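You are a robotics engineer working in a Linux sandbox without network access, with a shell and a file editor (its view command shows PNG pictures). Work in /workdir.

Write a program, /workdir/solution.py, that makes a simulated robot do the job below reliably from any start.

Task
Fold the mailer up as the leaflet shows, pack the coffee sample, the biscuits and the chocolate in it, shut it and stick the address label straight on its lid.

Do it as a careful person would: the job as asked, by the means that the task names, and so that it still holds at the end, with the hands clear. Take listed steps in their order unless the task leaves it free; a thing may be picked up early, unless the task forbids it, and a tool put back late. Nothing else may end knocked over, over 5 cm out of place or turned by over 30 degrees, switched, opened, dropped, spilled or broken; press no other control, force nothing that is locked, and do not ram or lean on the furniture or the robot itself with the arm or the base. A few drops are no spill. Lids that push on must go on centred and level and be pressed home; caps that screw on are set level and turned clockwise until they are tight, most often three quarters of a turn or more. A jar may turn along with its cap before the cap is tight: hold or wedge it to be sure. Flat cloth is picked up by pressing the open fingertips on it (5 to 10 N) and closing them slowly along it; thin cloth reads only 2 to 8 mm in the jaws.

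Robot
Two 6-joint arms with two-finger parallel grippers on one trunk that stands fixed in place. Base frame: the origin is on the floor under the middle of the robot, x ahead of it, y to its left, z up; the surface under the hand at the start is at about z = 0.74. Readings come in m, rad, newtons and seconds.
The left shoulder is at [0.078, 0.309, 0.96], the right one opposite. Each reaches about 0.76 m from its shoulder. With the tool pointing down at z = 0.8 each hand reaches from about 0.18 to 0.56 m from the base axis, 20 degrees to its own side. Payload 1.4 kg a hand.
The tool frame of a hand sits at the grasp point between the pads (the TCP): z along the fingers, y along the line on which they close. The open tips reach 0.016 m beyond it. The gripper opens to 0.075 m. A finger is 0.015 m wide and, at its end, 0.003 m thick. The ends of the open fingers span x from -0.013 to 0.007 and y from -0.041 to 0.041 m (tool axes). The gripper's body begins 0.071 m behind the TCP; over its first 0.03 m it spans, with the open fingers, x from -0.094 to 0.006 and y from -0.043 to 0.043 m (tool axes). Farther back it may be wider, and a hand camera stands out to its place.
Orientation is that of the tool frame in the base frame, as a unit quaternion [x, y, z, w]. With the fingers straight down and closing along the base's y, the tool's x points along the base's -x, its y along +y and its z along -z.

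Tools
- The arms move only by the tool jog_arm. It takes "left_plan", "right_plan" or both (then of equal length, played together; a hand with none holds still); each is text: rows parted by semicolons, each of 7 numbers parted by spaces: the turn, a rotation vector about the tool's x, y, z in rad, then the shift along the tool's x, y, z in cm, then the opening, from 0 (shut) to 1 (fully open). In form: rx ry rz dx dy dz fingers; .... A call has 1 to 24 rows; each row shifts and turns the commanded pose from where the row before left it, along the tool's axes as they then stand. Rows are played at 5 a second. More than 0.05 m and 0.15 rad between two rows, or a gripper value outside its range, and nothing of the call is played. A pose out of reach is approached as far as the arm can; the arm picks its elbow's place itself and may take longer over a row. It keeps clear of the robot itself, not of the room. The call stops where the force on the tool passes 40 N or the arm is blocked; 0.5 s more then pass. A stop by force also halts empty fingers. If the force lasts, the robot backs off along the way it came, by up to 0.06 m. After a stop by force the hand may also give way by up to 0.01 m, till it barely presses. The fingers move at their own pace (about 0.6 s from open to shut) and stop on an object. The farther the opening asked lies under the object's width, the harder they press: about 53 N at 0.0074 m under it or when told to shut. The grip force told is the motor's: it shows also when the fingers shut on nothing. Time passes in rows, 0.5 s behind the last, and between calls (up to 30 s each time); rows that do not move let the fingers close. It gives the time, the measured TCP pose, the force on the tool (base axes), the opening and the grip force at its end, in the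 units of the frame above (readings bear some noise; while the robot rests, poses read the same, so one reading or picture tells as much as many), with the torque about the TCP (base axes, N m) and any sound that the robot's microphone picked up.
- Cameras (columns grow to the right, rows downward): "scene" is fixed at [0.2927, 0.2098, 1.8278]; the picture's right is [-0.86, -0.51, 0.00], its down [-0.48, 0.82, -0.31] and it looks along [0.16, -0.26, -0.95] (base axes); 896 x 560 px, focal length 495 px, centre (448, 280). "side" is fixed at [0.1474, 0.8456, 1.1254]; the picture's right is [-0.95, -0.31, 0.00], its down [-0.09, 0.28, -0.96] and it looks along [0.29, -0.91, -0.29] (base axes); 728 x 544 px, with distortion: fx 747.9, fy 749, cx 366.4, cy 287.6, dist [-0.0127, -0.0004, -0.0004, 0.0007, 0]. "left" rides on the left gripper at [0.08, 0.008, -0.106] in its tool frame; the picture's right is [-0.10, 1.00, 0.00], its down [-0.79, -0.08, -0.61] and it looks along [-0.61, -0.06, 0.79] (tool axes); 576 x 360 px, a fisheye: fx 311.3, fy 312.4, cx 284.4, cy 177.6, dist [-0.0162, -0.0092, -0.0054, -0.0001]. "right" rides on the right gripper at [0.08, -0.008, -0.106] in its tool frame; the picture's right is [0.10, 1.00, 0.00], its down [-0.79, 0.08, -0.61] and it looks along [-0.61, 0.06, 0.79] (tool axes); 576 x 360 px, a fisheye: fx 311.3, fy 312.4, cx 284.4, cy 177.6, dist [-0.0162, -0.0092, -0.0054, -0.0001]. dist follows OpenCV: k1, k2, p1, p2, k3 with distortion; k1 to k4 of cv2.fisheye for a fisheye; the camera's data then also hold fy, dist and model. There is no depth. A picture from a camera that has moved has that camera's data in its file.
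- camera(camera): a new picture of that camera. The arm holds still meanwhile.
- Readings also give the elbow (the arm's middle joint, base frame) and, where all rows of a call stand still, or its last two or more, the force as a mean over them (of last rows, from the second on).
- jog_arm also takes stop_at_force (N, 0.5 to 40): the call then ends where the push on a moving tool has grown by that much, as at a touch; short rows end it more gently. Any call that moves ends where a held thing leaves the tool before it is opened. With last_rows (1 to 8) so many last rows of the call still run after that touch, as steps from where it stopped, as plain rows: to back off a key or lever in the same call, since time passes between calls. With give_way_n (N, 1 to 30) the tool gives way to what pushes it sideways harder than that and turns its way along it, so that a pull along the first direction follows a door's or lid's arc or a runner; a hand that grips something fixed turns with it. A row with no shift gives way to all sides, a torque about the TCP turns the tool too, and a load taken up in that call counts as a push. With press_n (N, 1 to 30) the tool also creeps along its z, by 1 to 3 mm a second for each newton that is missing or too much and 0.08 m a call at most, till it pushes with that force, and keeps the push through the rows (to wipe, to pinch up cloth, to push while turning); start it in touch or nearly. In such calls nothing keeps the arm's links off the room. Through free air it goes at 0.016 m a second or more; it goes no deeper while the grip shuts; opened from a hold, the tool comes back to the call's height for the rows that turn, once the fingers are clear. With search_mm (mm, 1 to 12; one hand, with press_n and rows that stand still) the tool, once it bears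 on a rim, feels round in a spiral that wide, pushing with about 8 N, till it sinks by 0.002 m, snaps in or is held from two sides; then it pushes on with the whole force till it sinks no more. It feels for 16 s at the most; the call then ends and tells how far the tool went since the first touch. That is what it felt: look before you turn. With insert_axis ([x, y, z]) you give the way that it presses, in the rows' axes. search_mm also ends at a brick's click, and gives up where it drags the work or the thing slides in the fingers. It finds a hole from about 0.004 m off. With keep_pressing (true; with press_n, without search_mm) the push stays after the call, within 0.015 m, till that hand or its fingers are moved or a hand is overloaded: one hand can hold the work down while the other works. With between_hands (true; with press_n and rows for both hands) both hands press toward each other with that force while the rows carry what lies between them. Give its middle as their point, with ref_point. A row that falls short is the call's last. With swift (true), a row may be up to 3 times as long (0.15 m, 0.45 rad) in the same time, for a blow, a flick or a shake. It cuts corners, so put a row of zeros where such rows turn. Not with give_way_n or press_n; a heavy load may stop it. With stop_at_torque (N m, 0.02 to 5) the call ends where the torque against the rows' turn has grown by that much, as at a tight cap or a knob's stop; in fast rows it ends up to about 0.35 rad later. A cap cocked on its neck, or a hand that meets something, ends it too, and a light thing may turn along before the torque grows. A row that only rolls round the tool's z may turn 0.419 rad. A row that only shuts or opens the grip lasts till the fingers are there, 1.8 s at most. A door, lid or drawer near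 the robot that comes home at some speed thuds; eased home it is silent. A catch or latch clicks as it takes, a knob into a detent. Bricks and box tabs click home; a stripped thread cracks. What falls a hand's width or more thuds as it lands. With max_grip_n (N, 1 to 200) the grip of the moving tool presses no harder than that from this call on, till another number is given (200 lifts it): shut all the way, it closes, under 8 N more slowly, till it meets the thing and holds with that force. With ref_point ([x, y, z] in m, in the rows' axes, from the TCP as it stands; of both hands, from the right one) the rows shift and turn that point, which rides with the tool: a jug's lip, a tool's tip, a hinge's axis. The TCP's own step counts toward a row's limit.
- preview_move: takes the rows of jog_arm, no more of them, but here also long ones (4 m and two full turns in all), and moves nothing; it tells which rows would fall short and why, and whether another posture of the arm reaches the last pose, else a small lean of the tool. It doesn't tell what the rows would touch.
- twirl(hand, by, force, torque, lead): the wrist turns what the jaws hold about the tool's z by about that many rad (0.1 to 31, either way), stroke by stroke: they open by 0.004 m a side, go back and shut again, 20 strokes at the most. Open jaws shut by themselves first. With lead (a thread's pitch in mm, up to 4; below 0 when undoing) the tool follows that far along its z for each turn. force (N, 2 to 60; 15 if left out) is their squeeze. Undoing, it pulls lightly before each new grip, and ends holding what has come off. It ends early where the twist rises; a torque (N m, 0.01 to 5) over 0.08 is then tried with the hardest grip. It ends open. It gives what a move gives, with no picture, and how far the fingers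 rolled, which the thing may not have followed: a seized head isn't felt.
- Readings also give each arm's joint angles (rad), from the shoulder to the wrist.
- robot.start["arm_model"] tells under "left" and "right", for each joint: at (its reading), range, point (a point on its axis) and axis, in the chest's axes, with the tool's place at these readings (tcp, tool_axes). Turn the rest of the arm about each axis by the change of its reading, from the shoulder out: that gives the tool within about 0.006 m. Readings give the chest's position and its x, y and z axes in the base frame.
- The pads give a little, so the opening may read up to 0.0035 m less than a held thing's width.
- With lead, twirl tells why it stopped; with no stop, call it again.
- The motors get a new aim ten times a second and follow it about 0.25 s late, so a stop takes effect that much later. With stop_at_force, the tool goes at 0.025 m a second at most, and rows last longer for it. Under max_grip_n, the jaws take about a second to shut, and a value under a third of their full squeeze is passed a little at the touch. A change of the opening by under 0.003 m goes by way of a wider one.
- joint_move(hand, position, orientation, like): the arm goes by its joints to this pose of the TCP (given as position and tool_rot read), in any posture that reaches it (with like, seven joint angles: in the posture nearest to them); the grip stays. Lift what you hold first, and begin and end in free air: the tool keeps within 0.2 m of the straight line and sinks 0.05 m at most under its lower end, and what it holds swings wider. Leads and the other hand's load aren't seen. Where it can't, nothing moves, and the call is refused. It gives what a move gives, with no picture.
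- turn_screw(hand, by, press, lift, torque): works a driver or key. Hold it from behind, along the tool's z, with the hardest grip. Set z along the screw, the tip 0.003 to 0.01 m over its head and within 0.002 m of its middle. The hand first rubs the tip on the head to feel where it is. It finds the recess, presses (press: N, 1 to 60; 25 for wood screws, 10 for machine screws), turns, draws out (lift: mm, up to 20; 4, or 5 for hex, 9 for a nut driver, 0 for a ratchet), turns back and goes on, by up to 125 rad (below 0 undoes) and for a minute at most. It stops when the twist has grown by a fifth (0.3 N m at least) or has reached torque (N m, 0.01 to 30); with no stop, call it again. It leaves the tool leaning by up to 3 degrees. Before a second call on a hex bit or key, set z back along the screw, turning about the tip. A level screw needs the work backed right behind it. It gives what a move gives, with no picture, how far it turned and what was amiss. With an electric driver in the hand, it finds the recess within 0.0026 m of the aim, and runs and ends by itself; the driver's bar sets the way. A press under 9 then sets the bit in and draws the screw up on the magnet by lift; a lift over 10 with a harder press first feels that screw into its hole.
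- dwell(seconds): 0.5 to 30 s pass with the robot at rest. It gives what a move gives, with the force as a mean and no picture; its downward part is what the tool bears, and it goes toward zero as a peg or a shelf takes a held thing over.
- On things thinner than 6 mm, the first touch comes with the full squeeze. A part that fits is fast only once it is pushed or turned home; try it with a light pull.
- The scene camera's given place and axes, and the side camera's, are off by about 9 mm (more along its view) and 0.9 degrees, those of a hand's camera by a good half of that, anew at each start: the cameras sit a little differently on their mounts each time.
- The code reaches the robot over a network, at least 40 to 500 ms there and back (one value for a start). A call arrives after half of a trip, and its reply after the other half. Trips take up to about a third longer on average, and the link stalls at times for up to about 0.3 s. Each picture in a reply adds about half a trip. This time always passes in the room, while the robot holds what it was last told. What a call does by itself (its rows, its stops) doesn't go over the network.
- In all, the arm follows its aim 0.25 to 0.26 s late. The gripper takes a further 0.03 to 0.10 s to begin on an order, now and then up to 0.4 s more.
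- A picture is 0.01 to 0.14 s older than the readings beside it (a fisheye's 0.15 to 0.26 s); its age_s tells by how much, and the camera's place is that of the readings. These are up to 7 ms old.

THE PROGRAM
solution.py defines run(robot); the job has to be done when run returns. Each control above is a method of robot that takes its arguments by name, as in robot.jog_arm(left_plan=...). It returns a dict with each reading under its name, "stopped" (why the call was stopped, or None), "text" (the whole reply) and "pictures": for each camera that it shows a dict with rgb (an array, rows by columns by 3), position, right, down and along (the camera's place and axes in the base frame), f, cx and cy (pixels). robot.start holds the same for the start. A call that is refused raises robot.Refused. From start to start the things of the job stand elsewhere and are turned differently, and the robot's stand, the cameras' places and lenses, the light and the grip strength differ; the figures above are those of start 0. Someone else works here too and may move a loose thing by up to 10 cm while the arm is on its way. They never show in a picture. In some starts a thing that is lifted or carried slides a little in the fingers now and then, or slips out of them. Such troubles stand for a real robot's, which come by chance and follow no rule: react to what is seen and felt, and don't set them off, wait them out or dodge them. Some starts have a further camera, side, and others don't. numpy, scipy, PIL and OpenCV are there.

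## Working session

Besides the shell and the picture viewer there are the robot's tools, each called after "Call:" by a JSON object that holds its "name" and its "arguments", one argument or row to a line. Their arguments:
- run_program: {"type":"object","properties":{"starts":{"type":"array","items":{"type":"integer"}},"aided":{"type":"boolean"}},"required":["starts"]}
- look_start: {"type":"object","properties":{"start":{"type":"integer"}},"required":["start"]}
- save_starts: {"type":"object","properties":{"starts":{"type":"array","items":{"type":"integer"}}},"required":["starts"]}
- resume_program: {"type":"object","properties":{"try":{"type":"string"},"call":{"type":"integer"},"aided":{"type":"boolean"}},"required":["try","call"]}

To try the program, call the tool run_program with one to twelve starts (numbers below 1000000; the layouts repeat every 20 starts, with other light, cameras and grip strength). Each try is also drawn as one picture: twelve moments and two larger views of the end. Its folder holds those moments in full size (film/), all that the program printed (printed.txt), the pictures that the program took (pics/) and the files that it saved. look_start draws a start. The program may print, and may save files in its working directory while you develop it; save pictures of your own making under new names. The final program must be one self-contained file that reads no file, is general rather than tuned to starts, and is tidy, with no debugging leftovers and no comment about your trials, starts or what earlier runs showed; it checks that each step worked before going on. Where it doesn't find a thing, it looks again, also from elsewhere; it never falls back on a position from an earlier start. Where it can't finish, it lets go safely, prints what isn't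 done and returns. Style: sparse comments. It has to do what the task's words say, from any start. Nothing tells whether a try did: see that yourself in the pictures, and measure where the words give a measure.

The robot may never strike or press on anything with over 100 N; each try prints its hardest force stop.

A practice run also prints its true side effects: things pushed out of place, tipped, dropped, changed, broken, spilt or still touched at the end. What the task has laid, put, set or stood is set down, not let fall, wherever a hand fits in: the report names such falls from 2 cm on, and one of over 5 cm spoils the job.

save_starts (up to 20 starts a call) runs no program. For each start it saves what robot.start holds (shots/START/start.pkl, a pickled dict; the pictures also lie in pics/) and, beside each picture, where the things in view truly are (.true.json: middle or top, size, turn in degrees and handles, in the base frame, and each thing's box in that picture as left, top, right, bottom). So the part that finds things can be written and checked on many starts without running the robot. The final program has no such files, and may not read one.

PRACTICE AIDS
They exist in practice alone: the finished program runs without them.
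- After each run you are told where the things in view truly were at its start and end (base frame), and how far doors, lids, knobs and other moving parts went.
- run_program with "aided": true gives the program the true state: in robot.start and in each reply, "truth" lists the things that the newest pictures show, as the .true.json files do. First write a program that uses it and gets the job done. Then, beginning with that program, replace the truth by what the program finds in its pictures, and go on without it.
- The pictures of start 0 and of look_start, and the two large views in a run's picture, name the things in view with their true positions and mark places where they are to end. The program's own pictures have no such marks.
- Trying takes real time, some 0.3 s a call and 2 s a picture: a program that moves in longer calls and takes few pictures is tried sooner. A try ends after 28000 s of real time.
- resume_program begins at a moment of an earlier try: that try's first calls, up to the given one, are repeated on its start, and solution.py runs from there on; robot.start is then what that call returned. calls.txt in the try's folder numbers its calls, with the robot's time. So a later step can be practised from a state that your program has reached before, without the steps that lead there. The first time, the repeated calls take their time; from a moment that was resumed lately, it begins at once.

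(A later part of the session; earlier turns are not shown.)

```bash
cd /workdir; cat src/core.py src/model.py
```

```text
from dataclasses import dataclass, replace

import numpy as np
import cv2
from scipy.sparse.csgraph import dijkstra
from scipy.spatial.distance import cdist
from scipy.spatial.transform import Rotation as Rot

HANDS = ("left", "right")
UP = np.array([0.0, 0.0, 1.0])
DOWN = np.diag([-1.0, 1.0, -1.0])


def vec(*a):
    return np.array(a, float)


def unit(v):
    return np.asarray(v, float) / np.linalg.norm(v)


def dot(a, b):
    return (a * b).sum(-1)


def rot(axis, deg):
    return Rot.from_rotvec(unit(axis) * np.radians(deg)).as_matrix()


def rz(deg):
    return rot(UP, deg)


def pose(p, R=np.eye(3)):
    T = np.zeros((*np.broadcast_shapes(np.shape(p)[:-1], R.shape[:-2]), 4, 4))
    T[..., :3, :3], T[..., :3, 3], T[..., 3, 3] = R, p, 1
    return T


def inv(T):
    return pose(-T[:3, :3].T @ T[:3, 3], T[:3, :3].T)


def apply(T, p):
    return np.asarray(p, float) @ T[:3, :3].T + T[:3, 3]


def rotvec(R):
    return Rot.from_matrix(R).as_rotvec()


def twist(x):
    return pose(x[:3], Rot.from_rotvec(x[3:6]).as_matrix())


def blend(A, B, s):
    w = rotvec(A[:3, :3].T @ B[:3, :3])
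    return pose(A[:3, 3] + s * (B[:3, 3] - A[:3, 3]), A[:3, :3] @ Rot.from_rotvec(s * w).as_matrix())


def gap(A, B):
    return np.linalg.norm(A[:3, 3] - B[:3, 3]), np.linalg.norm(rotvec(A[:3, :3].T @ B[:3, :3]))


def wrap(deg, period=360.0):
    return (deg + period / 2) % period - period / 2


class Chain:
    """Kinematics of one arm; the dummy third joint is left out."""

    def __init__(self, model, chest):
        keep = [0, 1, 3, 4, 5, 6]
        self.q0 = np.array(model["at"])[keep]
        self.lo, self.hi = np.array(model["range"])[keep].T
        self.point = np.array(model["point"])[keep] + chest
        self.axis = np.array([unit(model["axis"][k]) for k in keep])
        self.T0 = pose(np.array(model["tcp"]) + chest, Rot.from_matrix(np.array(model["tool_axes"]).T).as_matrix())

    def frames(self, q):
        Rs = Rot.from_rotvec(self.axis * (q - self.q0)[:, None]).as_matrix()
        T, points, axes = np.eye(4), [], []
        for R, p, a in zip(Rs, self.point, self.axis):
            points.append(T[:3, :3] @ p + T[:3, 3])
            axes.append(T[:3, :3] @ a)
            T = T @ pose(p - R @ p, R)
        return T @ self.T0, np.array(points), np.array(axes)

    def fk(self, q):
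        q = np.asarray(q)
        T = self.T0
        for k in range(5, -1, -1):
            R = Rot.from_rotvec(np.outer(q[..., k] - self.q0[k], self.axis[k])).as_matrix()
            T = pose(self.point[k] - R @ self.point[k], R) @ T
        return T.reshape(*q.shape[:-1], 4, 4)

    def solve(self, goal):
        """For tool poses: joint angles (elbow up), their margin to the limits, and points along the arm."""
        R = goal[..., :3, :3]
        x, z = R[..., 0], R[..., 2]
        root = vec(*self.point[0, :2], self.point[1, 2])
        w = goal[..., :3, 3] - R @ vec(0.044, 0, 0.1665) - root
        yaw = np.arctan2(w[..., 1], w[..., 0])
        out = np.stack([np.cos(yaw), np.sin(yaw), 0 * yaw], -1)
        across = np.cross(UP, out)
        pitch = np.arctan2(-z[..., 2], dot(z, out))
        link = out * np.cos(pitch)[..., None] - UP * np.sin(pitch)[..., None]
        fore_end = w - 0.074 * link
        r, h = dot(fore_end, out) - 0.02, fore_end[..., 2]
        upper, fore, span = 0.264, 0.2522, np.hypot(r, h)
        bend = np.arccos(np.clip((span ** 2 - upper ** 2 - fore ** 2) / (2 * upper * fore), -1, 1))
        q2 = np.arctan2(r, h) - np.arctan2(fore * np.sin(bend), upper + fore * np.cos(bend))
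        q3 = bend + 0.24
        front = np.cross(across, link)
        roll = np.arctan2(dot(np.cross(front, x), z), dot(front, x))
        side = self.axis[0, 2]
        swing = np.pi / 2 - side * np.arcsin(np.clip(dot(z, across), -1, 1))
        q = np.stack([side * yaw, q2, q3, pitch + np.pi / 2 - q2 - q3, swing, side * roll], -1)
        margin = np.minimum(np.minimum(q - self.lo, self.hi - q).min(-1), (upper + fore - 0.008 - span) * 10)
        elbow = out * (0.02 + upper * np.sin(q2))[..., None] + UP * (upper * np.cos(q2))[..., None]
        limb = [elbow + s * (fore_end - elbow) for s in np.linspace(0, 1, 6)]
        limb += [w, w - 0.06 * front, fore_end - 0.045 * front + 0.02 * link, 0.7 * elbow, 0.4 * elbow]
        return q, margin, root + np.stack(limb, -2)

    def ik(self, goal):
        return self.solve(goal)[:2]


class Camera:
    def __init__(self, pic):
        self.rgb = pic.get("rgb")
        R = np.array([pic["right"], pic["down"], pic["along"]], float).T
        self.T = pose(pic["position"], Rot.from_matrix(R).as_matrix())
        self.f = vec(pic["f"], pic.get("fy", pic["f"]))
        self.c = vec(pic["cx"], pic["cy"])
        self.model = pic.get("model")
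        self.dist = np.array(pic.get("dist", np.zeros(5)), float)

    def pixels(self, local):
        x = local[..., :2]
        if self.model == "fisheye":
            r = np.linalg.norm(x, axis=-1) + 1e-12
            t = np.arctan2(r, local[..., 2])
            k, t2 = self.dist, np.minimum(t * t, 2.0)
            x = x * (t * (1 + t2 * (k[0] + t2 * (k[1] + t2 * (k[2] + t2 * k[3])))) / r)[..., None]
        else:
            x = x / np.maximum(local[..., 2:], 1e-6)
            r2 = np.minimum((x * x).sum(-1, keepdims=True), 2.0)
            x = x * (1 + r2 * (self.dist[0] + r2 * self.dist[1]))
        return x * self.f + self.c

    def project(self, points, T=None):
        return self.pixels(apply(inv(self.T if T is None else T), points))

    def rays(self, px):
        x = (np.asarray(px, float) - self.c) / self.f
        r = np.linalg.norm(x, axis=-1, keepdims=True) + 1e-12
        t, k = r.copy(), self.dist
        for _ in range(8):
            t2 = t * t
            t = r / (1 + t2 * (k[0] + t2 * (k[1] + (t2 * (k[2] + t2 * k[3]) if self.model == "fisheye" else 0))))
        if self.model != "fisheye":
            t = np.arctan(t)
        return np.concatenate([x / r * np.sin(t), np.cos(t)], -1)

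    def on_plane(self, px, z, T=None):
        T = self.T if T is None else T
        d = self.rays(px) @ T[:3, :3].T
        return T[:3, 3] + d * ((z - T[2, 3]) / d[..., 2])[..., None]

    def top_view(self, frame, lo, hi, step, T=None):
        """The plane z = 0 of a frame, with rows along its x and columns along its y."""
        a, b = np.meshgrid(np.arange(lo[0], hi[0], step), np.arange(lo[1], hi[1], step), indexing="ij")
        px = self.project(apply(frame, np.stack([a, b, 0 * a], -1)), T).astype(np.float32)
        return cv2.remap(self.rgb, px[..., 0], px[..., 1], cv2.INTER_LINEAR)


# The mailer's frame: origin in the middle of its floor panel, x toward the lid, y to the left.
TABLE = 0.74
HALF = 0.0015
SIDES = {"left": 1, "right": -1}


def mirrored(half):
    return half + [(u, -v) for u, v in half[::-1]]


def build_panels():
    """name: (parent, point on the crease, direction away from the crease, outline), in mm on the flat blank."""
    P = {"floor": (None, (0, 0), (1, 0), mirrored([(-59, 93.2), (59, 93.2)]))}
    P["front"] = ("floor", (-59, 0), (-1, 0), mirrored([(-129, 90), (-59, 90)]))
    P["back"] = ("floor", (59, 0), (1, 0), mirrored([(59, 90), (130.2, 90)]))
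    P["lid"] = ("back", (130.2, 0), (1, 0), mirrored([(130.2, 81.5), (243.5, 81.5)]))
    P["tuck"] = ("lid", (243.5, 0), (1, 0), mirrored([(243.5, 77), (288, 77), (297, 74.5), (303.5, 68), (306, 59)]))
    for side, s in SIDES.items():
        def add(name, parent, v, outline):
            P[f"{side} {name}"] = (parent, (0, s * v), (0, s), [(a, s * b) for a, b in outline])
        ear = [(62.5, 90), (127, 90), (127, 119), (111, 144), (62.5, 144)]
        add("front ear", "front", 90, [(-a, b) for a, b in ear])
        add("back ear", "back", 90, ear)
        add("outer", "floor", 93.2, [(-59, 93.2), (59, 93.2), (59, 164.3), (-59, 164.3)])
        add("top", f"{side} outer", 164.3, [(-55.5, 164.3), (55.5, 164.3), (55.5, 171.3), (-55.5, 171.3)])
        add("inner", f"{side} top", 171.3, [(-55.5, 171.3), (55.5, 171.3), (52, 239), (-52, 239)])
        add("wing", "lid", 81.5, [(132, 81.5), (238, 81.5), (215, 143), (183, 143), (166, 132), (151, 118), (139, 101)])
    panels = {}
    for name, (parent, at, away, outline) in P.items():
        pts = np.array(outline, float) / 1000
        if cv2.contourArea(pts.astype(np.float32), True) < 0:
            pts = pts[::-1]
        panels[name] = (parent, vec(*at, 0) / 1000, np.cross(vec(*away, 0), UP), pts)
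    return panels


PANELS = build_panels()
NAMES = list(PANELS)


def fold(angles):
    """Pose of each panel in the mailer's frame for the given crease angles in degrees."""
    out = {}
    for name, (parent, at, axis, _) in PANELS.items():
        T = out[parent] if parent else np.eye(4)
        if angles.get(name):
            R = cv2.Rodrigues(axis * np.radians(angles[name]))[0]
            T = T @ pose(at - R @ at, R)
        out[name] = T
    return np.array(list(out.values()))


def outline_samples(spacing=0.004):
    index, points, normals = [], [], []
    for k, (_, _, _, pts) in enumerate(PANELS.values()):
        for a, b in zip(pts, np.roll(pts, -1, 0)):
            n = max(1, int(np.linalg.norm(b - a) / spacing))
            for s in (np.arange(n) + 0.5) / n:
                p = a + s * (b - a)
                notch = p[0] < -0.12 and abs(p[1]) < 0.014
                tab = abs(p[1]) > 0.235 and 0.016 < abs(p[0]) < 0.046
                if not (notch or tab):
                    index.append(k), points.append((*p, 0)), normals.append(unit((b[1] - a[1], a[0] - b[0], 0)))
    return np.array(index), np.array(points), np.array(normals)


RIM_PANEL, RIM, RIM_OUT = outline_samples()


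def cast(placed, origin, rays):
    """Distance to, and index of, the first panel that each ray meets (-1 for none)."""
    depth, first = np.full(len(rays), np.inf), np.full(len(rays), -1)
    for k, (T, (_, _, _, pts)) in enumerate(zip(placed, PANELS.values())):
        o, d = apply(inv(T), origin), rays @ T[:3, :3]
        edge = np.roll(pts, -1, 0) - pts
        out = np.c_[edge[:, 1], -edge[:, 0]]
        for z in (-HALF, 0, HALF):
            t = (z - o[2]) / np.where(np.abs(d[:, 2]) < 1e-9, 1e-9, d[:, 2])
            hit = (t > 0) & (t < depth) & ((o[:2] + t[:, None] * d[:, :2]) @ out.T <= (pts * out).sum(1)).all(1)
            depth[hit], first[hit] = t[hit], k
    return depth, first


def sample(image, px):
    shape = px.shape[:-1]
    px = px.astype(np.float32).reshape(shape[0], -1, 2)
    out = cv2.remap(image, px[..., 0], px[..., 1], cv2.INTER_LINEAR, borderMode=cv2.BORDER_CONSTANT, borderValue=np.nan)
    return out.reshape(shape)


class View(Camera):
    """A picture prepared for finding card: its brownness, and where the dark robot hides things."""

    def __init__(self, pic):
        super().__init__(pic)
        f = cv2.GaussianBlur(self.rgb.astype(np.float32), (0, 0), 0.7) + 4
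        self.brown = np.log(f[..., 0] / f[..., 2])
        self.light = np.log(f.mean(2))
        dark = (f.max(2) < 0.36 * np.percentile(f.max(2), 85)).astype(np.uint8)
        dark = cv2.dilate(cv2.morphologyEx(dark, cv2.MORPH_OPEN, np.ones((4, 4), np.uint8)), np.ones((7, 7), np.uint8))
        self.dark = dark > 0
        self.clean = np.where(self.dark, np.nan, self.brown).astype(np.float32)

    def silhouette(self, T, placed, reach, use=None):
        """Outline points with card on one side and none on the other, and where the picture shows them."""
        M = placed[RIM_PANEL]
        P = np.einsum("nij,nj->ni", M[:, :3, :3], RIM) + M[:, :3, 3]
        along = np.einsum("nij,nj->ni", M[:, :3, :3], np.cross(UP, RIM_OUT))
        out = np.einsum("nij,nj->ni", M[:, :3, :3], RIM_OUT)
        px = self.project(P, T)
        t = self.project(P + 0.001 * along, T) - px
        n = np.c_[t[:, 1], -t[:, 0]] / (np.linalg.norm(t, axis=1, keepdims=True) + 1e-9)
        n *= np.sign(((self.project(P + 0.001 * out, T) - px) * n).sum(1) + 1e-12)[:, None]
        lift = HALF * np.sign(((self.project(P + 0.001 * M[:, :3, 2], T) - px) * n).sum(1))
        local = RIM + lift[:, None] * UP
        px = self.project(P + lift[:, None] * M[:, :3, 2], T)
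        h, w = self.brown.shape
        ok = (px > 3).all(1) & (px < (w - 4, h - 4)).all(1) & (apply(inv(T), P)[:, 2] > 0.01)
        if use is not None:
            ok &= np.isin(RIM_PANEL, [NAMES.index(name) for name in use])
        k = np.flatnonzero(ok)
        for d in (1.5, 4, min(reach, 12)):
            k = k[cast(placed, T[:3, 3], self.rays(px[k] + d * n[k]) @ T[:3, :3].T)[1] < 0]
        if not len(k):
            return k, local[k], n[k], px[k], np.zeros(0)
        s = np.arange(-reach - 4, reach + 4.1, 0.5)
        prof = sample(self.clean, px[k, None] + s[None, :, None] * n[k, None])
        c = np.nan_to_num(prof).cumsum(1)
        bad = np.isnan(prof).cumsum(1)
        wide = (2 * c[:, 7:-8] - c[:, :-15] - c[:, 14:-1]) / 7
        step = np.where(bad[:, 14:-1] > bad[:, :-15], -1, wide)
        at = s[7:-8] + 0.25
        best = np.argmax(np.minimum(step, 0.3) * (1 - 0.3 * (at / (reach + 1)) ** 2), 1)
        rows = np.arange(len(k))
        near = np.clip(best[:, None] + np.arange(-3, 4), 0, len(at) - 1)
        peak = np.maximum(step[rows[:, None], near] - 0.7 * step[rows, best][:, None], 0) + 1e-9
        shift = (peak * at[near]).sum(1) / peak.sum(1)
        strength = np.where(np.isnan(prof[:, len(s) // 2]), np.nan, step[rows, best])
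        return k, local[k], n[k], px[k] + shift[:, None] * n[k], strength


def fit_outline(views, state, x, sigma, reaches, use=None):
    """Fits x, where state(x) gives the cameras' poses in the mailer's frame and the crease angles.

    Returns x, its information matrix and the share of the visible outline that agrees."""
    prior, x, sigma = np.array(x, float), np.array(x, float), np.array(sigma, float)
    for reach in reaches:
        cams, angles = state(x)
        placed = fold(angles)
        found, seen = [], 0
        for view, T in zip(views, cams):
            k, local, n, target, strength = view.silhouette(T, placed, reach, use)
            good = np.nan_to_num(strength) > 0.08
            seen += np.isfinite(strength).sum()
            found.append((RIM_PANEL[k[good]], local[good], n[good], target[good]))

        def residuals(x):
            cams, angles = state(x)
            placed, r = fold(angles), []
            for view, T, (panel, local, n, target) in zip(views, cams, found):
                P = np.einsum("nij,nj->ni", placed[panel, :3, :3], local) + placed[panel, :3, 3]
                r.append(((view.project(P, T) - target) * n).sum(1))
            return np.concatenate(r)

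        r0, x0 = residuals(x), x.copy()
        J = np.array([(residuals(x + d) - r0) * 100 for d in np.diag(sigma) / 100]).T
        z = np.zeros(len(x))
        for scale in np.geomspace(reach, max(0.6, reach / 6), 6):
            w = 0.3 / (1 + ((r0 + J @ z) / scale) ** 2) ** 2 / max(1, reach / 6) ** 2
            H = (J * w[:, None]).T @ J
            z = -np.linalg.solve(H + np.eye(len(x)), J.T @ (w * r0) + (x0 - prior) / sigma)
        x = x0 + z * sigma
    agree = int((np.abs(residuals(x)) < 1.5).sum())
    return x, H / np.outer(sigma, sigma), agree, seen
```

```bash
cd /workdir; cat src/rig.py src/space.py
```

```text
class Failed(Exception):
    pass


TIP = vec(0, 0, 0.016)
OPEN = 0.075
FRICTION = np.radians([0.3, 0.72, 0.58, 0.46, 0.4, 0.47])
STIFFNESS = vec(75, 75, 75, 12, 12, 10)
FLEX = np.radians([0, 0.06, 0.04, 0.45, 0.5, 0])
# Calibration of an arm: joint offsets, shift and tilt of its base, shift and turn of its camera, wrist flex.
CAL_SIGMA = np.r_[[0.012, 0.02, 0.02, 0.04, 0.04, 0.06], [0.01] * 3, [0.008] * 3, [0.004] * 3, [0.007] * 3, [0.003] * 2]


def tool(web, lean=0.0, toward=None):
    """Fingers down with their webs at one heading, then leant to point toward another (degrees)."""
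    toward = web if toward is None else toward
    return rot(rz(toward)[:, 1], -lean) @ rz(web) @ DOWN


def at_tip(p, R, tip=TIP):
    return pose(np.asarray(p, float) - R @ tip, R)


@dataclass
class Step:
    """A true pose of the tool, the force to exert there, the opening, and the speed of the way to it."""
    pose: np.ndarray
    push: tuple = (0, 0, 0)
    width: float = None
    speed: float = None


class Arm:
    def __init__(self, name, start):
        self.name, self.side = name, SIDES[name]
        self.chain = Chain(start["arm_model"][name], np.array(start["chest position"]))
        self.cal = np.zeros(len(CAL_SIGMA))
        self.take(start)
        self.grip = min(1.0, self.width / OPEN)
        self.rebase()

    def take(self, reply):
        self.read = pose(reply[self.name + "_position"], Rot.from_quat(reply[self.name + "_tool_rot"]).as_matrix())
        self.q = self.chain.ik(self.read)[0]
        self.width = reply[self.name + "_grip_width"]
        self.force = np.array(reply[self.name + "_force"])

    def rebase(self):
        self.sent, self.aim, self.lead, self.push = self.read.copy(), self.read.copy(), np.zeros(6), np.zeros(3)

    def error(self, q, cal=None):
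        """The motion that takes the tool from where it is read to where it is."""
        cal = self.cal if cal is None else cal
        T, pts, axes = self.chain.frames(q)
        masses = np.array([(pts[1] + pts[2]) / 2, (pts[2] + pts[3]) / 2, pts[3], apply(T, (-0.04, 0, -0.11))])
        lever = masses[None] - pts[:, None]
        torque = 9.81 * (lever[..., 0] * axes[:, None, 1] - lever[..., 1] * axes[:, None, 0])
        load = (torque * vec(1.4, 1.0, 0.5, 1.0) * (np.arange(6)[:, None] <= vec(1, 2, 3, 5))).sum(1)
        flex = FLEX + np.r_[0, 0, 0, cal[18:20], 0]
        base = pose(pts[0]) @ twist(cal[6:12]) @ pose(-pts[0])
        return base @ self.chain.fk(q + cal[:6] + flex * load) @ inv(T)

    def true(self, read):
        return self.error(self.chain.ik(read)[0]) @ read

    def as_read(self, goal):
        read = goal
        for _ in range(4):
            read = inv(self.error(self.chain.ik(read)[0])) @ goal
        return read

    @property
    def pose(self):
        return self.true(self.read)

    @property
    def goal(self):
        return self.true(self.aim)

    @property
    def tip(self):
        return apply(self.pose, TIP)

    def room(self, goal):
        return self.chain.ik(self.as_read(goal))[1]

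    def row(self, aim, lead, grip):
        """One row toward a pose as read, with the joints led on by their friction and by the push."""
        q = self.chain.ik(aim)[0]
        T, points, axes = self.chain.frames(q)
        load = np.cross(axes, apply(T, TIP) - points) @ self.push / STIFFNESS
        sent = self.chain.fk(q + lead + load) @ inv(T) @ aim
        step = inv(self.sent) @ sent
        self.sent, self.aim, self.lead, self.grip = sent, aim, lead, grip
        return " ".join("%.5f" % x for x in [*rotvec(step[:3, :3]), *step[:3, 3] * 100, grip])


class Rig:
    def __init__(self, robot):
        self.robot = robot
        self.arms = {name: Arm(name, robot.start) for name in HANDS}
        self.left, self.right = self.arms["left"], self.arms["right"]
        self.scene_cal = np.zeros(6)
        self.heard = ""

    def other(self, arm):
        return self.left if arm is self.right else self.right

    def play(self, rows, **options):
        for k in range(0, len(next(iter(rows.values()))), 24):
            reply = self.robot.jog_arm(**{a.name + "_plan": ";".join(r[k:k + 24]) for a, r in rows.items()}, **options)
            self.heard += reply["text"]
            for arm in self.arms.values():
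                arm.take(reply)
            if reply["stopped"]:
                for arm in rows:
                    arm.rebase()
                return reply["stopped"]

    def move(self, paths, speed=0.16, spin=24.0, settle=False, **options):
        """Takes the arms together through their lists of steps or true poses."""
        paths = {a: [s if isinstance(s, Step) else Step(s) for s in (p if isinstance(p, list) else [p])] for a, p in paths.items()}
        marks = {a: [(a.aim, a.push, a.grip)] for a in paths}
        for k in range(max(map(len, paths.values()))):
            legs, n = {}, 1
            for a, path in paths.items():
                step, (aim, push, grip) = path[min(k, len(path) - 1)], marks[a][-1]
                goal = a.as_read(step.pose)
                legs[a] = aim, goal, push, np.array(step.push, float), grip if step.width is None else step.width / OPEN
                shift, turn = gap(aim, goal)
                n = max(n, 5 * shift / (step.speed or speed), 5 * np.degrees(turn) / spin, np.abs(step.push - push).max() / 4)
            n = int(np.ceil(n - 0.1))
            for a, (aim, goal, push, force, grip) in legs.items():
                marks[a] += [(blend(aim, goal, s), push + s * (force - push), grip) for s in np.arange(1, n + 1) / n]
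        joints = {a: a.chain.ik(np.array([m[0] for m in marks[a]])) for a in paths}
        for a, (_, room) in joints.items():
            if room[1:].min() < min(0.01, room[0] - 0.005):
                raise Failed(f"the {a.name} arm cannot reach {np.round(marks[a][-1][0][:3, 3], 3)}")
        rows = {a: [] for a in paths}
        for a, (q, _) in joints.items():
            for (aim, a.push, grip), change in zip(marks[a][1:], np.diff(q, axis=0)):
                rows[a].append(a.row(aim, np.clip(a.lead + 6 * change, -FRICTION, FRICTION), grip))
        stopped = self.play(rows, **options)
        if settle and not stopped:
            self.settle(*paths)
        return stopped

    def settle(self, *arms, within=0.0008):
        """Takes up what friction has left between the aim and the reading."""
        for _ in range(4):
            rows = {}
            for a in arms:
                shift, turn = gap(a.aim, a.read)
                if shift > within or turn > 0.008:
                    miss = a.chain.ik(a.aim)[0] - a.q
                    pulling = miss * (a.lead + miss) > 0.5 * FRICTION * np.abs(miss)
                    lead = np.where(pulling, a.lead + miss, 0.8 * FRICTION * np.sign(miss))
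                    lead = np.clip(np.where(np.abs(miss) > 0.0012, lead, a.lead), -3 * FRICTION, 3 * FRICTION)
                    rows[a] = [a.row(a.aim, lead, a.grip)]
            if not rows:
                return
            self.play(rows)

    def set_width(self, arm, width, **options):
        return self.play({arm: [arm.row(arm.aim, arm.lead, width / OPEN)]}, **options)

    def look(self, arm=None):
        """A picture from a hand or the scene camera, placed where the camera truly is."""
        name = arm.name if arm else "scene"
        view = View(self.robot.camera(camera=name)["pictures"][name])
        view.told, view.arm = view.T, arm
        if arm:
            view.q, view.tool, view.width = arm.q, arm.read, arm.width
        view.T = self.placed(view)
        return view

    def placed(self, view, cal=None):
        if view.arm is None:
            return view.told @ twist(self.scene_cal if cal is None else cal)
        cal = view.arm.cal if cal is None else cal
        return view.arm.error(view.q, cal) @ view.told @ twist(cal[12:18])


LIMB_RADII = vec(50, 42, 40, 38, 36, 38, 36, 36, 30, 42, 42) / 1000
REACH = vec(0.45, 0.45, 0.35, 0.27, 0.2, 0.1)
FINGER = np.array([(5, 14, 1.8), (-3, 14, 1.8), (4.5, 6, 2.7), (-9, 6, 2.5), (3.5, -3, 3.6), (-16, -2, 3), (-6, -4, 3.4),
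                   (2.5, -12, 4.6), (-23, -10, 3.6), (-10, -15, 4.6), (1.5, -22, 5.8), (-31, -18, 4.2), (-15, -27, 6),
                   (0, -34, 7.2), (-39, -27, 5), (-25, -40, 7.5), (-1.5, -47, 8.7), (-48, -35, 5.5), (-58, -43, 6),
                   (-3, -61, 10), (-23, -60, 10), (-44, -57, 10), (-70, -52, 7), (-85, -60, 9)]) / 1000
BODY = np.array([(x, y, -84, 13) for x in (-14, -44, -74) for y in (-31, 0, 31)]
                + [(-44, 0, -110, 30), (-44, 0, -138, 30), (-80, 0, -105, 14), (0, 0, -123, 7), (16, 0, -123, 7),
                   (32, 0, -123, 7), (48, 0, -123, 7), (64, 0, -123, 7), (87, 0, -116, 19)]) / 1000


def hand_balls(width, side):
    """The hand as balls (x, y, z, radius) in its tool frame; those nearest the fingertips come first."""
    fingers = [(x, s * (width / 2 + r), z, r) for x, z, r in FINGER for s in (1, -1)]
    body = BODY.copy()
    body[-1, 1] = side * 0.008
    return np.r_[fingers, body]


def arm_balls(arm, tools, width):
    """Joint angles, their margin, and the balls of hand and arm, for tool poses as they are read."""
    q, margin, limb = arm.chain.solve(tools)
    hand = hand_balls(width, arm.side)
    centres = np.einsum("...ij,kj->...ki", tools[..., :3, :3], hand[:, :3]) + tools[..., None, :3, 3]
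    return q, margin, np.concatenate([centres, limb], -2), np.r_[hand[:, 3], LIMB_RADII]


def rectangle(a, b):
    return np.array([(-a, -b), (a, -b), (a, b), (-a, b)]) / 2


def block(name, frame, outline, half, margin):
    """A convex prism about the plane z = 0 of a frame: its side planes, its middle plane, half its height."""
    edge = np.roll(outline, -1, 0) - outline
    out = np.c_[edge[:, 1], -edge[:, 0]] / np.linalg.norm(edge, axis=1, keepdims=True)
    sides = np.c_[out, 0 * out[:, 0], -dot(out, outline)]
    planes = np.r_[np.resize(sides, (8, 4)), [(0, 0, 1, 0)]] @ inv(frame)
    return name, planes, half, margin


def card_blocks(frame, angles, margin=0.005):
    return [block(name, frame @ T, PANELS[name][3], HALF, margin) for name, T in zip(NAMES, fold(angles))]


TABLE_BLOCK = block("table", pose((0.5, 0, TABLE - 0.1)), rectangle(2, 3), 0.1, 0.008)
BEAM_BLOCK = block("beam", pose((0, 0, 0.66)), rectangle(0.32, 3), 0.2, 0.012)


def block_gaps(blocks, points):
    planes, half = np.array([b[1] for b in blocks], np.float32), np.array([b[2] for b in blocks], np.float32)
    flat = points.reshape(-1, 3).astype(np.float32)
    d = (planes[..., :3].reshape(-1, 3) @ flat.T).reshape(len(blocks), 9, -1) + planes[..., 3:]
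    side, up = d[:, :8].max(1), np.abs(d[:, 8]) - half[:, None]
    gaps = np.hypot(np.maximum(side, 0), np.maximum(up, 0)) + np.minimum(np.maximum(side, up), 0)
    return gaps.reshape(len(blocks), *points.shape[:-1])


class Clearance:
    """Tells by how much poses of one arm lack room, with the other arm standing still."""

    def __init__(self, arm, other):
        self.arm = arm
        _, _, self.others, self.other_radii = arm_balls(other, other.aim, other.width)
        self.other_error = other.goal @ inv(other.aim)

    def lack(self, reads, error, width, blocks, tip=None):
        """Shortfall in m for each kind of obstacle; things may come close near the touching point, tip."""
        q, room, centres, radii = arm_balls(self.arm, reads, width)
        true = np.einsum("...ij,...kj->...ki", error[..., :3, :3], centres) + error[..., None, :3, 3]
        need = np.array([b[3] for b in blocks])[:, None] + 0 * radii
        if tip is not None:
            hand = hand_balls(width, self.arm.side)
            need[:, :len(hand)] = np.minimum(need[:, :len(hand)], 0.1 * np.linalg.norm(hand[:, :3] - tip, axis=1) - 0.004)
        rows = [*(need[:, None] + radii - block_gaps(blocks, true)).max(-1)]
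        rows.append((BEAM_BLOCK[3] + radii - np.minimum(*block_gaps([BEAM_BLOCK], np.array([centres, true]))[0])).max(-1))
        near = 0 * rows[0] - 1
        for mine, theirs in ((centres, self.others), (true, apply(self.other_error, self.others))):
            d = cdist(mine.reshape(-1, 3), theirs) - self.other_radii
            near = np.maximum(near, (0.01 + radii - d.min(1).reshape(len(reads), -1)).max(-1))
        return np.array(rows + [near, (0.07 - room) / 5]), q


@dataclass
class Touch:
    """Where a point of the hand is to be, with the hand's preferred turn and how far that may give (degrees)."""
    at: np.ndarray
    turn: np.ndarray
    blocks: list
    tip: np.ndarray
    width: float
    give: tuple
    push: tuple = (0, 0, 0)
    speed: float = None


def fit_path(clearance, touches):
    """Steps through the touches with the turns of the hand that have room and change least; and what room lacks."""
    arm = clearance.arm
    spans = np.max([t.give for t in touches], 0)
    grid = np.stack(np.meshgrid(*[np.linspace(-1, 1, 9 if s > 20 else 5) if s else [0] for s in spans]), -1).reshape(-1, 3)
    total, trail, last = 0, [], None
    for t in touches:
        tilt = grid * t.give
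        R = Rot.from_euler("z", tilt[:, 2:], True).as_matrix() @ t.turn @ Rot.from_euler("xy", tilt[:, :2], True).as_matrix()
        poses = pose(t.at - R @ t.tip, R)
        error = arm.error(arm.chain.ik(at_tip(t.at, t.turn, t.tip))[0])
        lack, q = clearance.lack(inv(error) @ poses, error, t.width, t.blocks, t.tip)
        cost = (grid ** 2).sum(1) + (np.maximum(lack, 0) / 0.001).sum(0) + ((np.maximum(lack, 0) / 0.002) ** 2).sum(0)
        back = None
        if last is not None:
            change = total[:, None] + cdist(last[0], tilt, "sqeuclidean") / 15 ** 2 + 100 * (cdist(last[1], q, "chebyshev") > 1.6)
            back, total = change.argmin(0), change.min(0)
        total, last = total + cost, (tilt, q)
        trail.append((t, poses, lack, back, tilt))
    k, steps, worst = total.argmin(), [], (0, "")
    for t, poses, lack, back, tilt in trail[::-1]:
        steps.insert(0, Step(poses[k], t.push, t.width, t.speed))
        names = [b[0] for b in t.blocks] + ["beam", "other arm", "reach"]
        worst = max(worst, (lack[:, k].max(), names[lack[:, k].argmax()]))
        trace(t, tilt[k], lack[:, k], names)
        k = None if back is None else back[k]
    return steps, worst


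def find_way(clearance, goal, width, blocks):
    """True poses along a free way of the arm to a goal, or None."""
    arm, rng = clearance.arm, np.random.default_rng(0)
    ends = np.array([arm.aim, arm.as_read(goal)])
    qs = arm.chain.ik(ends)[0]
    errors = np.array([arm.error(q) for q in qs])

    def lacking(q):
        reads = arm.chain.fk(q)
        far = cdist(q, qs)
        share = far[:, 0] / (far.sum(1) + 1e-9)
        error = errors[0] + share[:, None, None] * (errors[1] - errors[0])
        return np.max([clearance.lack(reads, error, w, blocks)[0] for w in {width, arm.grip * OPEN}], 0), far

    allowed = np.maximum(lacking(qs)[0], 0) + 0.001

    def free(q):
        lack, far = lacking(q)
        return (lack <= (allowed[:, None] * np.clip(2 - far / 0.15, 0, 1)).max(-1)).all(0)

    def line(a, b):
        return np.linspace(a, b, 2 + int(np.abs((b - a) * REACH).sum() / 0.012))

    if free(line(*qs)).all():
        route = qs
    else:
        route = None
        for count in (120, 500):
            seeds = [blend(*ends, s) for s in rng.choice([0, 0, 0.25, 0.5, 0.75, 1, 1], count)]
            size = rng.random((count, 1)) ** 1.5
            shift = size * (rng.normal(size=(count, 3)) * 0.06 + vec(0, arm.side * 0.04, 0.12))
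            turn = Rot.from_rotvec(size * rng.normal(size=(count, 3)) * 0.3).as_matrix()
            nodes = np.array([pose(T[:3, 3] + d, R @ T[:3, :3]) for T, d, R in zip(seeds, shift, turn)])
            nodes = np.clip(arm.chain.ik(nodes)[0], arm.chain.lo + 0.1, arm.chain.hi - 0.1)
            nodes = np.r_[qs, nodes[free(nodes)]]
            length, checked = cdist(nodes * REACH, nodes * REACH) + 0.02, set()
            for _ in range(4 * count):
                total, before = dijkstra(length, indices=1, return_predecessors=True)
                if total[0] > 50:
                    break
                chain = [0]
                while chain[-1] != 1:
                    chain.append(before[chain[-1]])
                for i, j in zip(chain, chain[1:]):
                    if (i, j) not in checked and not free(line(nodes[i], nodes[j])).all():
                        length[i, j] = length[j, i] = 100
                        break
                    checked.add((i, j))
                else:
                    route = nodes[chain]
                    break
            if route is not None:
                break
        else:
            return None
    legs = [np.linspace(a, b, 2 + int(max(np.abs(b - a).max() / 0.14, np.linalg.norm((b - a) * REACH) / 0.04)))[1:] for a, b in zip(route, route[1:])]
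    return [arm.true(T) for T in arm.chain.fk(np.concatenate(legs))[:-1]] + [goal]
```

```bash
cd /workdir; cat src/calib.py src/fold.py src/devh.py src/x1.py fake.py
```

```text
def on_table(x, y, yaw):
    return pose((x, y, TABLE + HALF), rz(yaw))


def heading_of(T):
    return np.degrees(np.arctan2(T[1, 0], T[0, 0]))


def find_blank(view):
    """The flat blank's frame in a picture of the whole table, by matching its outline."""
    step, lo, hi = 0.005, vec(-0.15, -0.75), vec(0.95, 0.7)
    a, b = np.meshgrid(np.arange(lo[0], hi[0], step), np.arange(lo[1], hi[1], step), indexing="ij")
    top = sample(view.clean, view.project(np.stack([a, b, 0 * a + TABLE], -1)))
    wood = np.nanmedian(top[(a > 0.2) & (a < 0.7) & (np.abs(b) < 0.5)])
    card = np.nan_to_num(np.clip((top - wood - 0.12) / 0.08, -1, 1)).astype(np.float32)
    best = (-np.inf, None)
    for yaw in range(-60, 61, 3):
        mask = np.zeros((141, 141), np.uint8)
        for _, _, _, pts in PANELS.values():
            cv2.fillPoly(mask, [np.round((pts @ rz(yaw)[:2, :2].T / step)[:, ::-1] + 70).astype(np.int32)], 1)
        template = 2.0 * mask - cv2.dilate(mask, np.ones((9, 9), np.uint8))
        score = cv2.matchTemplate(card, template.astype(np.float32), cv2.TM_CCORR) / np.abs(template).sum()
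        i, j = np.unravel_index(score.argmax(), score.shape)
        if score[i, j] > best[0]:
            best = (score[i, j], on_table(*(lo + step * vec(i + 70, j + 70)), yaw))
    return best[1] if best[0] > 0.4 else None


def locate_camera(view, frame, loose):
    """The camera's pose in the flat blank's frame and its covariance, or None."""
    best = None
    for turn in (0, -6, 6, -12, 12) if loose else (0,):
        guess = inv(frame) @ view.T
        guess[:3, :3] = rz(turn) @ guess[:3, :3]
        reaches = (36, 30, 24, 16, 10, 6, 4, 3) if loose else (16, 10, 6, 4, 3)
        x, info, agree, seen = fit_outline([view], lambda x: ([guess @ twist(x)], {}), np.zeros(6), [0.02] * 3 + [0.06] * 3, reaches)
        if agree > max(100, 0.8 * seen):
            floor = np.diag([0.0005] * 3 + [0.002] * 3) ** 2
            best = guess @ twist(x), 0.3 * np.linalg.inv(info + np.eye(6)) + floor
            break
    return best


def tip_points(width):
    return np.array([(0.0055, s * (width / 2 + 0.0012), 0.016) for s in (-1, 1)])


def find_tips(view):
    """Pixels of the two open fingertips in a hand's own picture, or None against a dark ground."""
    out = []
    for guess in view.project(apply(view.tool, tip_points(view.width)), view.told):
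        x0, y0 = int(guess[0]) - 30, int(guess[1]) - 34
        roi = view.rgb[y0:y0 + 68, x0:x0 + 60].max(2).astype(np.float32)
        roi = cv2.resize(roi, None, fx=4, fy=4, interpolation=cv2.INTER_CUBIC)
        lo, hi = np.percentile(roi, (3, 55))
        _, label, stats, _ = cv2.connectedComponentsWithStats((roi < (lo + hi) / 2).astype(np.uint8))
        ys, xs = np.nonzero(label == 1 + np.argmax(stats[1:, 4]))
        end = xs[(ys >= ys.min() + 8) & (ys < ys.min() + 20)]
        if hi < 2.2 * lo or ys.min() < 4 or not len(end) or np.ptp(end) > 56:
            return None
        out.append((x0 + (end.mean() + 0.5) / 4 - 0.5, y0 + ys.min() / 4 - 0.5))
    return np.array(out)


def adjust(rig, frame, sights):
    """Fits both arms, the scene camera and the blank's place to all sights of the blank so far."""
    n = len(CAL_SIGMA)
    part = {rig.left: slice(0, n), rig.right: slice(n, 2 * n), None: slice(2 * n, 2 * n + 6)}
    sigma = np.r_[CAL_SIGMA, CAL_SIGMA, 0.006, 0.006, 0.012, [0.01] * 3]
    x = np.r_[rig.left.cal, rig.right.cal, rig.scene_cal, frame[:2, 3], heading_of(frame)]
    whiten = [np.linalg.inv(np.linalg.cholesky(cov)) for _, _, cov in sights]
    tips = {}
    for view, _, _ in sights:
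        if view.arm and view.tips is not None:
            tips.setdefault(view.arm, (view, []))[1].append(view.tips)

    def residuals(x):
        blank, r = on_table(*x[-3:]), [x[:-3] / sigma]
        for (view, seen, _), W in zip(sights, whiten):
            D = inv(blank @ seen) @ rig.placed(view, x[part[view.arm]])
            r.append(W @ np.r_[D[:3, 3], rotvec(D[:3, :3])])
        for arm, (view, found) in tips.items():
            px = view.project(apply(view.tool, tip_points(view.width)), view.told @ twist(x[part[arm]][12:18]))
            r.append((px - np.median(found, 0)).ravel() / 0.7)
        return np.concatenate(r)

    scale = np.r_[sigma, 0.02, 0.02, 2.0]
    for _ in range(3):
        r = residuals(x)
        J = np.array([(residuals(x + d) - r) * 1000 for d in np.diag(scale) / 1000]).T
        x = x - scale * np.linalg.lstsq(J, r, rcond=None)[0]
    rig.left.cal, rig.right.cal, rig.scene_cal = x[part[rig.left]], x[part[rig.right]], x[part[None]]
    return on_table(*x[-3:]), np.sqrt(np.mean(residuals(x)[len(sigma):] ** 2))


def parked(arm):
    return pose((0.27, arm.side * 0.4, 0.99), tool(arm.side * 10))


def calibration_poses(arm, frame):
    """Varied poses from which the hand's camera sees the blank."""
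    centre, base = apply(frame, (0.02, 0, 0)), arm.chain.point[0]
    poses = []
    for ahead, aside, height, lean, swing, roll in (
            (0.0, 0.03, 0.17, 15, 0, 0), (0.03, 0.09, 0.10, 5, 25, -25), (0.02, -0.01, 0.11, 40, -10, 10),
            (-0.01, 0.05, 0.12, 25, 35, 55), (0.05, 0.06, 0.12, 30, -30, -60), (0.0, 0.02, 0.09, 12, 0, 0)):
        p = centre + vec(ahead, arm.side * aside, height)
        p[0] = max(p[0], 0.31)
        heading = np.degrees(np.arctan2(p[1] - base[1], p[0] - base[0])) + arm.side * swing
        for _ in range(12):
            T = pose(p, tool(heading - arm.side * roll, lean, heading))
            if arm.room(T) > 0.15:
                poses.append(T)
                break
            p = p + 0.015 * unit(np.r_[base[:2] - p[:2], 0])
    return poses


def calibrate(rig):
    """Uses the flat blank as a target to learn where the hands and cameras truly are."""
    for _ in range(3):
        rig.move({a: Step(parked(a), width=OPEN) for a in rig.arms.values()})
        view = rig.look()
        frame = find_blank(view)
        sight = None if frame is None else locate_camera(view, frame, False)
        if sight is None:
            continue
        sights = [(view, *sight)]
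        frame, _ = adjust(rig, frame, sights)
        for arm in rig.arms.values():
            for T in calibration_poses(arm, frame):
                rig.move({arm: T})
                view = rig.look(arm)
                view.tips = find_tips(view)
                sight = locate_camera(view, frame, sum(v.arm is arm for v, _, _ in sights) < 3)
                if sight is not None:
                    sights.append((view, *sight))
                    frame, misfit = adjust(rig, frame, sights)
            rig.move({arm: parked(arm)})
        counts = [sum(v.arm is arm for v, _, _ in sights) for arm in rig.arms.values()]
        note("calibration", counts, misfit)
        if min(counts) >= 4 and misfit < 2.0:
            return frame
    raise Failed("the flat mailer could not be found and measured")


def heading(d):
    return np.degrees(np.arctan2(d[1], d[0]))


def pad(turn, width, side):
    """The end of the inner pad of that finger which stands toward the given direction."""
    return vec(0.001, np.sign(turn[:, 1] @ side) * width / 2, 0.016)


class Job:
    def __init__(self, rig, frame, things):
        self.rig, self.frame, self.things = rig, frame, things
        self.angles = dict.fromkeys(NAMES, 0.0)

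    def blocks(self, angles={}, without=(), margin=0.005):
        card = card_blocks(self.frame, {**self.angles, **angles}, margin)
        return [TABLE_BLOCK, *self.things, *(b for b in card if b[0] not in without)]

    def touch(self, at, turn, tip=TIP, width=0.0, give=(0, 0, 0), push=(0, 0, 0), speed=None, angles={}, without=()):
        """A touch given in the mailer's frame."""
        W = self.frame[:3, :3]
        return Touch(apply(self.frame, at), W @ turn, self.blocks(angles, without), vec(*tip), width, give, W @ push, speed)

    def on(self, name, point, angles={}):
        """Where a point of the flat blank (mm) lies once the creases are bent."""
        return apply(fold({**self.angles, **angles})[NAMES.index(name)], vec(*point) / 1000)

    def clearance(self, arm):
        return Clearance(arm, self.rig.other(arm))

    def plan(self, arm, *choices):
        """The steps of the first choice of touches that has room, else of the one that lacks least."""
        best = None
        for touches in choices:
            steps, (lack, what) = fit_path(self.clearance(arm), touches)
            if best is None or lack < best[0]:
                best = lack, what, steps
            if lack < 0.002:
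                break
        note("  plan", arm.name, "lack %.1f" % (best[0] * 1e3), best[1])
        if best[0] > 0.007:
            raise Failed(f"the {arm.name} hand has no room ({best[1]})")
        return best[2]

    def go(self, arm, step, settle=True):
        step = step if isinstance(step, Step) else Step(step)
        width = arm.grip * OPEN if step.width is None else step.width
        way = find_way(self.clearance(arm), step.pose, width, self.blocks(margin=0.012))
        if way is None:
            raise Failed(f"the {arm.name} hand has no free way")
        self.rig.move({arm: [Step(T, width=width) for T in way]}, speed=0.22, spin=38, settle=settle)

    def perform(self, arm, steps, speed=0.08):
        self.go(arm, steps[0])
        self.rig.move({arm: steps[1:]}, speed=speed, spin=32)

    def park(self, arm):
        self.go(arm, parked(arm), settle=False)

    def hold(self, arm, u, v, lean=35, width=0.05, force=20, toward=None):
        """Presses the mailer down with both fingertips."""
        toward = -90 * arm.side if toward is None else toward
        turn = tool(toward, lean)
        tip = vec(-0.005 if lean > 0 else 0.005, 0, 0.016)
        steps = self.plan(arm, [self.touch((u, v, z), turn, tip, width, (0, 15, 30), (0, 0, -f)) for z, f in ((0.025, 0), (0.004, 2), (0.004, force))])
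        self.perform(arm, steps, 0.04)

    def let_go(self, arm, rise=0.025):
        T = arm.goal
        self.rig.move({arm: [Step(T), Step(pose(T[:3, 3] + rise * UP, T[:3, :3]))]}, speed=0.08)

    def drag(self, arm, goal):
        self.hold(arm, 0, 0, 15, 0.07, 10, heading(self.frame[:3, :3].T @ (self.frame[:3, 3] - arm.chain.point[0])))
        grasp = inv(self.frame) @ arm.goal
        self.rig.move({arm: [Step(blend(self.frame, goal, s) @ grasp, (0, 0, -10)) for s in (0.25, 0.5, 0.75, 1)]}, speed=0.06, spin=15)
        self.frame = goal
        self.let_go(arm)

    def lift_edge(self, arm, names, hinge, out, radius, to, force=7.0, width=0.045):
        """Raises a flat panel by pressing a pad against its free edge and following its arc."""
        hinge, out = vec(*hinge), vec(*out)
        choices = []
        for web in sorted(heading(out) + vec(90, -90), key=lambda w: abs(wrap(w + 25 * arm.side))):
            turn = tool(web, 8, heading(-out))
            kw = dict(turn=turn, tip=pad(turn, width, out), width=width, give=(0, 25, 0))
            edge = hinge + radius * out
            touches = [self.touch(edge + 0.007 * out + 0.018 * UP, **kw),
                       self.touch(edge + 0.007 * out, push=-3 * UP, speed=0.03, **kw),
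                       self.touch(edge - 0.001 * out, push=-3 * UP - (force + 2) * out, speed=0.02, without=names, **kw)]
            for a in np.linspace(0, to, 6)[1:]:
                ray = rot(np.cross(out, UP), a) @ out
                angles = {n: a / len(names) for n in names}
                touches.append(self.touch(hinge + radius * ray, push=-force * ray, speed=0.06, angles=angles, without=names, **kw))
            touches.append(self.touch(hinge + (radius + 0.02) * ray, angles=angles, without=names, **kw))
            choices.append(touches)
        self.perform(arm, self.plan(arm, *choices))
        self.angles.update({n: 0.45 * to / len(names) for n in names})

    def fold_over(self, arm, name, hinge, out, radius, carried=(), seconds=4.0):
        """Gets under a raised panel, lays it right over and presses the crease."""
        hinge, out = vec(*hinge), vec(*out)
        axis, choices = np.cross(out, UP), []
        for web in sorted(heading(out) + vec(90, -90), key=lambda w: abs(wrap(w + 25 * arm.side))):
            kw = dict(give=(15, 20, 30), without=(name, *carried))
            touches = [self.touch(hinge + (radius + 0.028) * out + z * UP, tool(web, 40, heading(-out)), give=kw["give"]) for z in (0.03, 0.008)]
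            for a in (12, 35, 60, 85, 110, 135, 155, 172):
                turn = tool(web, np.interp(a, (35, 135), (40, 12)), heading(-out))
                R = rot(axis, a)
                touches.append(self.touch(hinge + R @ (radius * out - 0.003 * UP), turn, push=R @ UP * 2, angles={name: a}, **kw))
            touches.append(self.touch(hinge - radius * out + 0.007 * UP, turn, push=-10 * UP, angles={name: 176}, **kw))
            for a in (150, 120, 90, 60):
                turn = tool(web, np.interp(a, (35, 135), (40, 12)), heading(-out))
                touches.append(self.touch(hinge + rot(axis, a) @ (radius * out - 0.003 * UP), turn, angles={name: max(a, 92)}, **kw))
            choices.append(touches)
        steps = self.plan(arm, *choices)
        self.perform(arm, steps[:-4])
        tr(self.rig, "   pressed", ("scene", arm.name))
        self.rig.robot.dwell(seconds=seconds)
        self.rig.move({arm: steps[-4:]}, speed=0.1, spin=32)
        self.angles[name] = 92.0


import pickle, glob, os, sys, time, traceback
np.set_printoptions(suppress=True, linewidth=220, precision=3)
_dbg = open("dbg.txt", "w")
def note(*a):
    print(f"[{Link.n}]", *[("%.3f" % x if isinstance(x, float) else x) for x in a], file=_dbg, flush=True)
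class Link:
    n = 0; truth = {}; last = None
    def __init__(s, robot): s.r = robot; s.start = robot.start; s.Refused = robot.Refused
    def __getattr__(s, name):
        def call(**kw):
            r = getattr(s.r, name)(**kw); Link.n += 1
            t = r.get("truth")
            if t: Link.truth = {x["name"]: x for x in t}
            if name != "camera": Link.last = r
            if r.get("stopped"): note("STOPPED", r["stopped"][:110])
            for l in r["text"].split("\n"):
                if l.split(":")[0] not in KNOWN and name != "camera" and not l.startswith(("left", "right", "chest", "stopped")): note("TEXT", l[:200])
            return r
        return call
KNOWN = {"time_s", "", "stops so far"}
def short(n): return "".join(w[0].upper() if w in ("left", "right") else w[:5] for w in n.split()[1:] if w != "wall")
def tr(rig, label="", cams=("scene",), only=None):
    A = {}; m = None
    for c in cams:
        r = rig.robot.camera(camera=c)
        for n, t in Link.truth.items():
            if "now" in t: A[short(n)] = t["now"]
            if n == "mailer": m = t
    note(label, m and (m["centre"], m["yaw"] + 90, m["tilt"]), " ".join(f"{k}={v:.0f}" for k, v in sorted(A.items()) if abs(v) >= 0.7))
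def st(arm, F, label=""):
    note(label, arm.name[0], "tip", (apply(inv(F), arm.tip) * 1e3).round(1), "miss", (inv(F)[:3, :3] @ (arm.tip - apply(arm.goal, TIP)) * 1e3).round(1), "F", (inv(F)[:3, :3] @ arm.force).round(1), "w %.1f" % (arm.width * 1e3))
def save(name, rig, **state):
    link, rig.robot = rig.robot, None
    pickle.dump((Link.n, rig, state), open(f"ck_{name}.pkl", "wb"), protocol=4); rig.robot = link; note("CHECKPOINT", name)
def load(robot, run, name):
    Link.n, rig, state = pickle.load(open(f"/workdir/runs/{run}/ck_{name}.pkl", "rb")); rig.robot = robot
    for a in rig.arms.values(): a.__dict__.setdefault('push', np.zeros(3))
    return rig, state
def run(robot):
    import types
    mod = types.ModuleType("sol"); sys.modules["sol"] = mod
    for k, v in list(globals().items()):
        if isinstance(v, type) and v.__module__ == __name__: v.__module__ = "sol"; setattr(mod, k, v)
    try: main(Link(robot))
    except Exception: note(traceback.format_exc()); print("CRASH")
def preview(rig, paths):
    kw = {}
    for a, Ts in paths.items():
        cur, rows = a.sent, []
        for T in Ts:
            T = a.as_read(T); s = inv(cur) @ T; cur = T
            rows.append(" ".join("%.5f" % x for x in [*rotvec(s[:3, :3]), *s[:3, 3] * 100, a.grip]))
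        kw[a.name + "_plan"] = ";".join(rows)
    return rig.robot.r.preview_move(**kw)
VERBOSE = FAKE = False
def trace(t, tilt, lack, names):
    if VERBOSE or lack.max() > 0.002:
        note("     key", t.at, "tilt", tilt, {n: round(float(l) * 1e3, 1) for n, l in zip(names, lack) if l > 0.0005})
def things17():
    return [block("board", pose((0.499, 0.298, 0.753), rz(-6)), rectangle(0.29, 0.16), 0.013, 0.012),
            block("feeder", pose((0.462, -0.367, 0.779), rz(-11)), rectangle(0.15, 0.12), 0.039, 0.018),
            block("leaflet", pose((0.75, -0.11, 0.87), rz(-6) @ rot((0, 1, 0), -62)), rectangle(0.3, 0.44), 0.004, 0.02)]
def true_frame():
    m = Link.truth["mailer"]; return on_table(*m["centre"][:2], m["yaw"] + 90)
def keep(name, job):
    save(name, job.rig, F=job.frame, A=job.angles)
def resume(robot, run, name):
    rig, S = load(robot, run, name)
    job = Job(rig, S["F"], things17()); job.angles.update(S.get("A", {}))
    return job
def main(robot):
    job=resume(robot,'007_start17','cal'); rig=job.rig
    L,R=rig.left,rig.right
    off=None
    if not FAKE:
        tr(rig,'start'); off=job.frame@inv(true_frame())
    job.drag(L,pose((0.345,-0.03,TABLE+HALF)))
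    if not FAKE:
        tr(rig,'dragged',('scene','left')); job.frame=off@true_frame(); note(job.frame[:3,3])
    for s,arm,other in ((-1,R,L),(1,L,R)):
        name=arm.name+' back ear'
        job.hold(other,0.092,-s*0.04,30)
        job.lift_edge(arm,[name],(0.09,s*0.09,0),(0,s,0),0.054,70)
        tr(rig,'lifted',('scene',arm.name))
        job.fold_over(arm,name,(0.09,s*0.09,0),(0,s,0),0.04)
        tr(rig,'folded',('scene',arm.name))
        job.let_go(other)
        job.park(other); job.park(arm)
    keep('ears',job)
# kinematic stand-in for the robot, to check plans offline:  python3 fake.py [start]
import sys, pickle, os, numpy as np, types
from scipy.spatial.transform import Rotation as Rot
os.chdir('/workdir/tmp')
sol = types.ModuleType('sol'); sys.modules['sol'] = sol
exec(compile(open('/workdir/solution.py').read(), 'solution.py', 'exec'), sol.__dict__)
class Fake:
    Refused = RuntimeError
    def __init__(s, start):
        s.start = pickle.load(open(f'/workdir/shots/{start}/start.pkl', 'rb')); s.t = 0; s.log = []
        s.T = {h: sol.pose(s.start[h + '_position'], Rot.from_quat(s.start[h + '_tool_rot']).as_matrix()) for h in sol.HANDS}
        s.w = {h: .075 for h in sol.HANDS}
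    def reply(s):
        r = dict(stopped=None, text='')
        for h in sol.HANDS:
            T = s.rig.arms[h].aim
            r.update({h + '_position': T[:3, 3], h + '_tool_rot': Rot.from_matrix(T[:3, :3]).as_quat(), h + '_grip_width': max(s.rig.arms[h].grip * .075, 0), h + '_force': np.zeros(3)})
        return r
    def jog_arm(s, **kw):
        for h in sol.HANDS:
            if h + '_plan' in kw:
                rows = np.array([r.split() for r in kw[h + '_plan'].split(';')], float)
                if np.linalg.norm(rows[:, :3], axis=1).max() > .15 or np.linalg.norm(rows[:, 3:6], axis=1).max() > 5: print('ROW TOO LONG', h, np.linalg.norm(rows[:, :3], axis=1).max(), np.linalg.norm(rows[:, 3:6], axis=1).max())
        s.t += len(rows) / 5 + .6
        return s.reply()
    def dwell(s, seconds): s.t += seconds; return s.reply()
fake = Fake(int(sys.argv[1]) if len(sys.argv) > 1 else 17)
sol.FAKE = True
sol.note = lambda *a: print(*[("%.3f" % x if isinstance(x, float) else x) for x in a])
sol.tr = lambda *a, **k: None
sol.save = lambda *a, **k: None
_load = sol.load
def load(robot, run, name):
    rig, S = _load(robot, run, name); fake.rig = rig; return rig, S
sol.load = load
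_init = sol.Rig.__init__
def init(self, robot): _init(self, robot); fake.rig = self
sol.Rig.__init__ = init
sol.fake = fake
import time; t0 = time.time()
try: sol.main(fake)
finally: print('robot time %.0f s, cpu %.0f s' % (fake.t, time.time() - t0))
```

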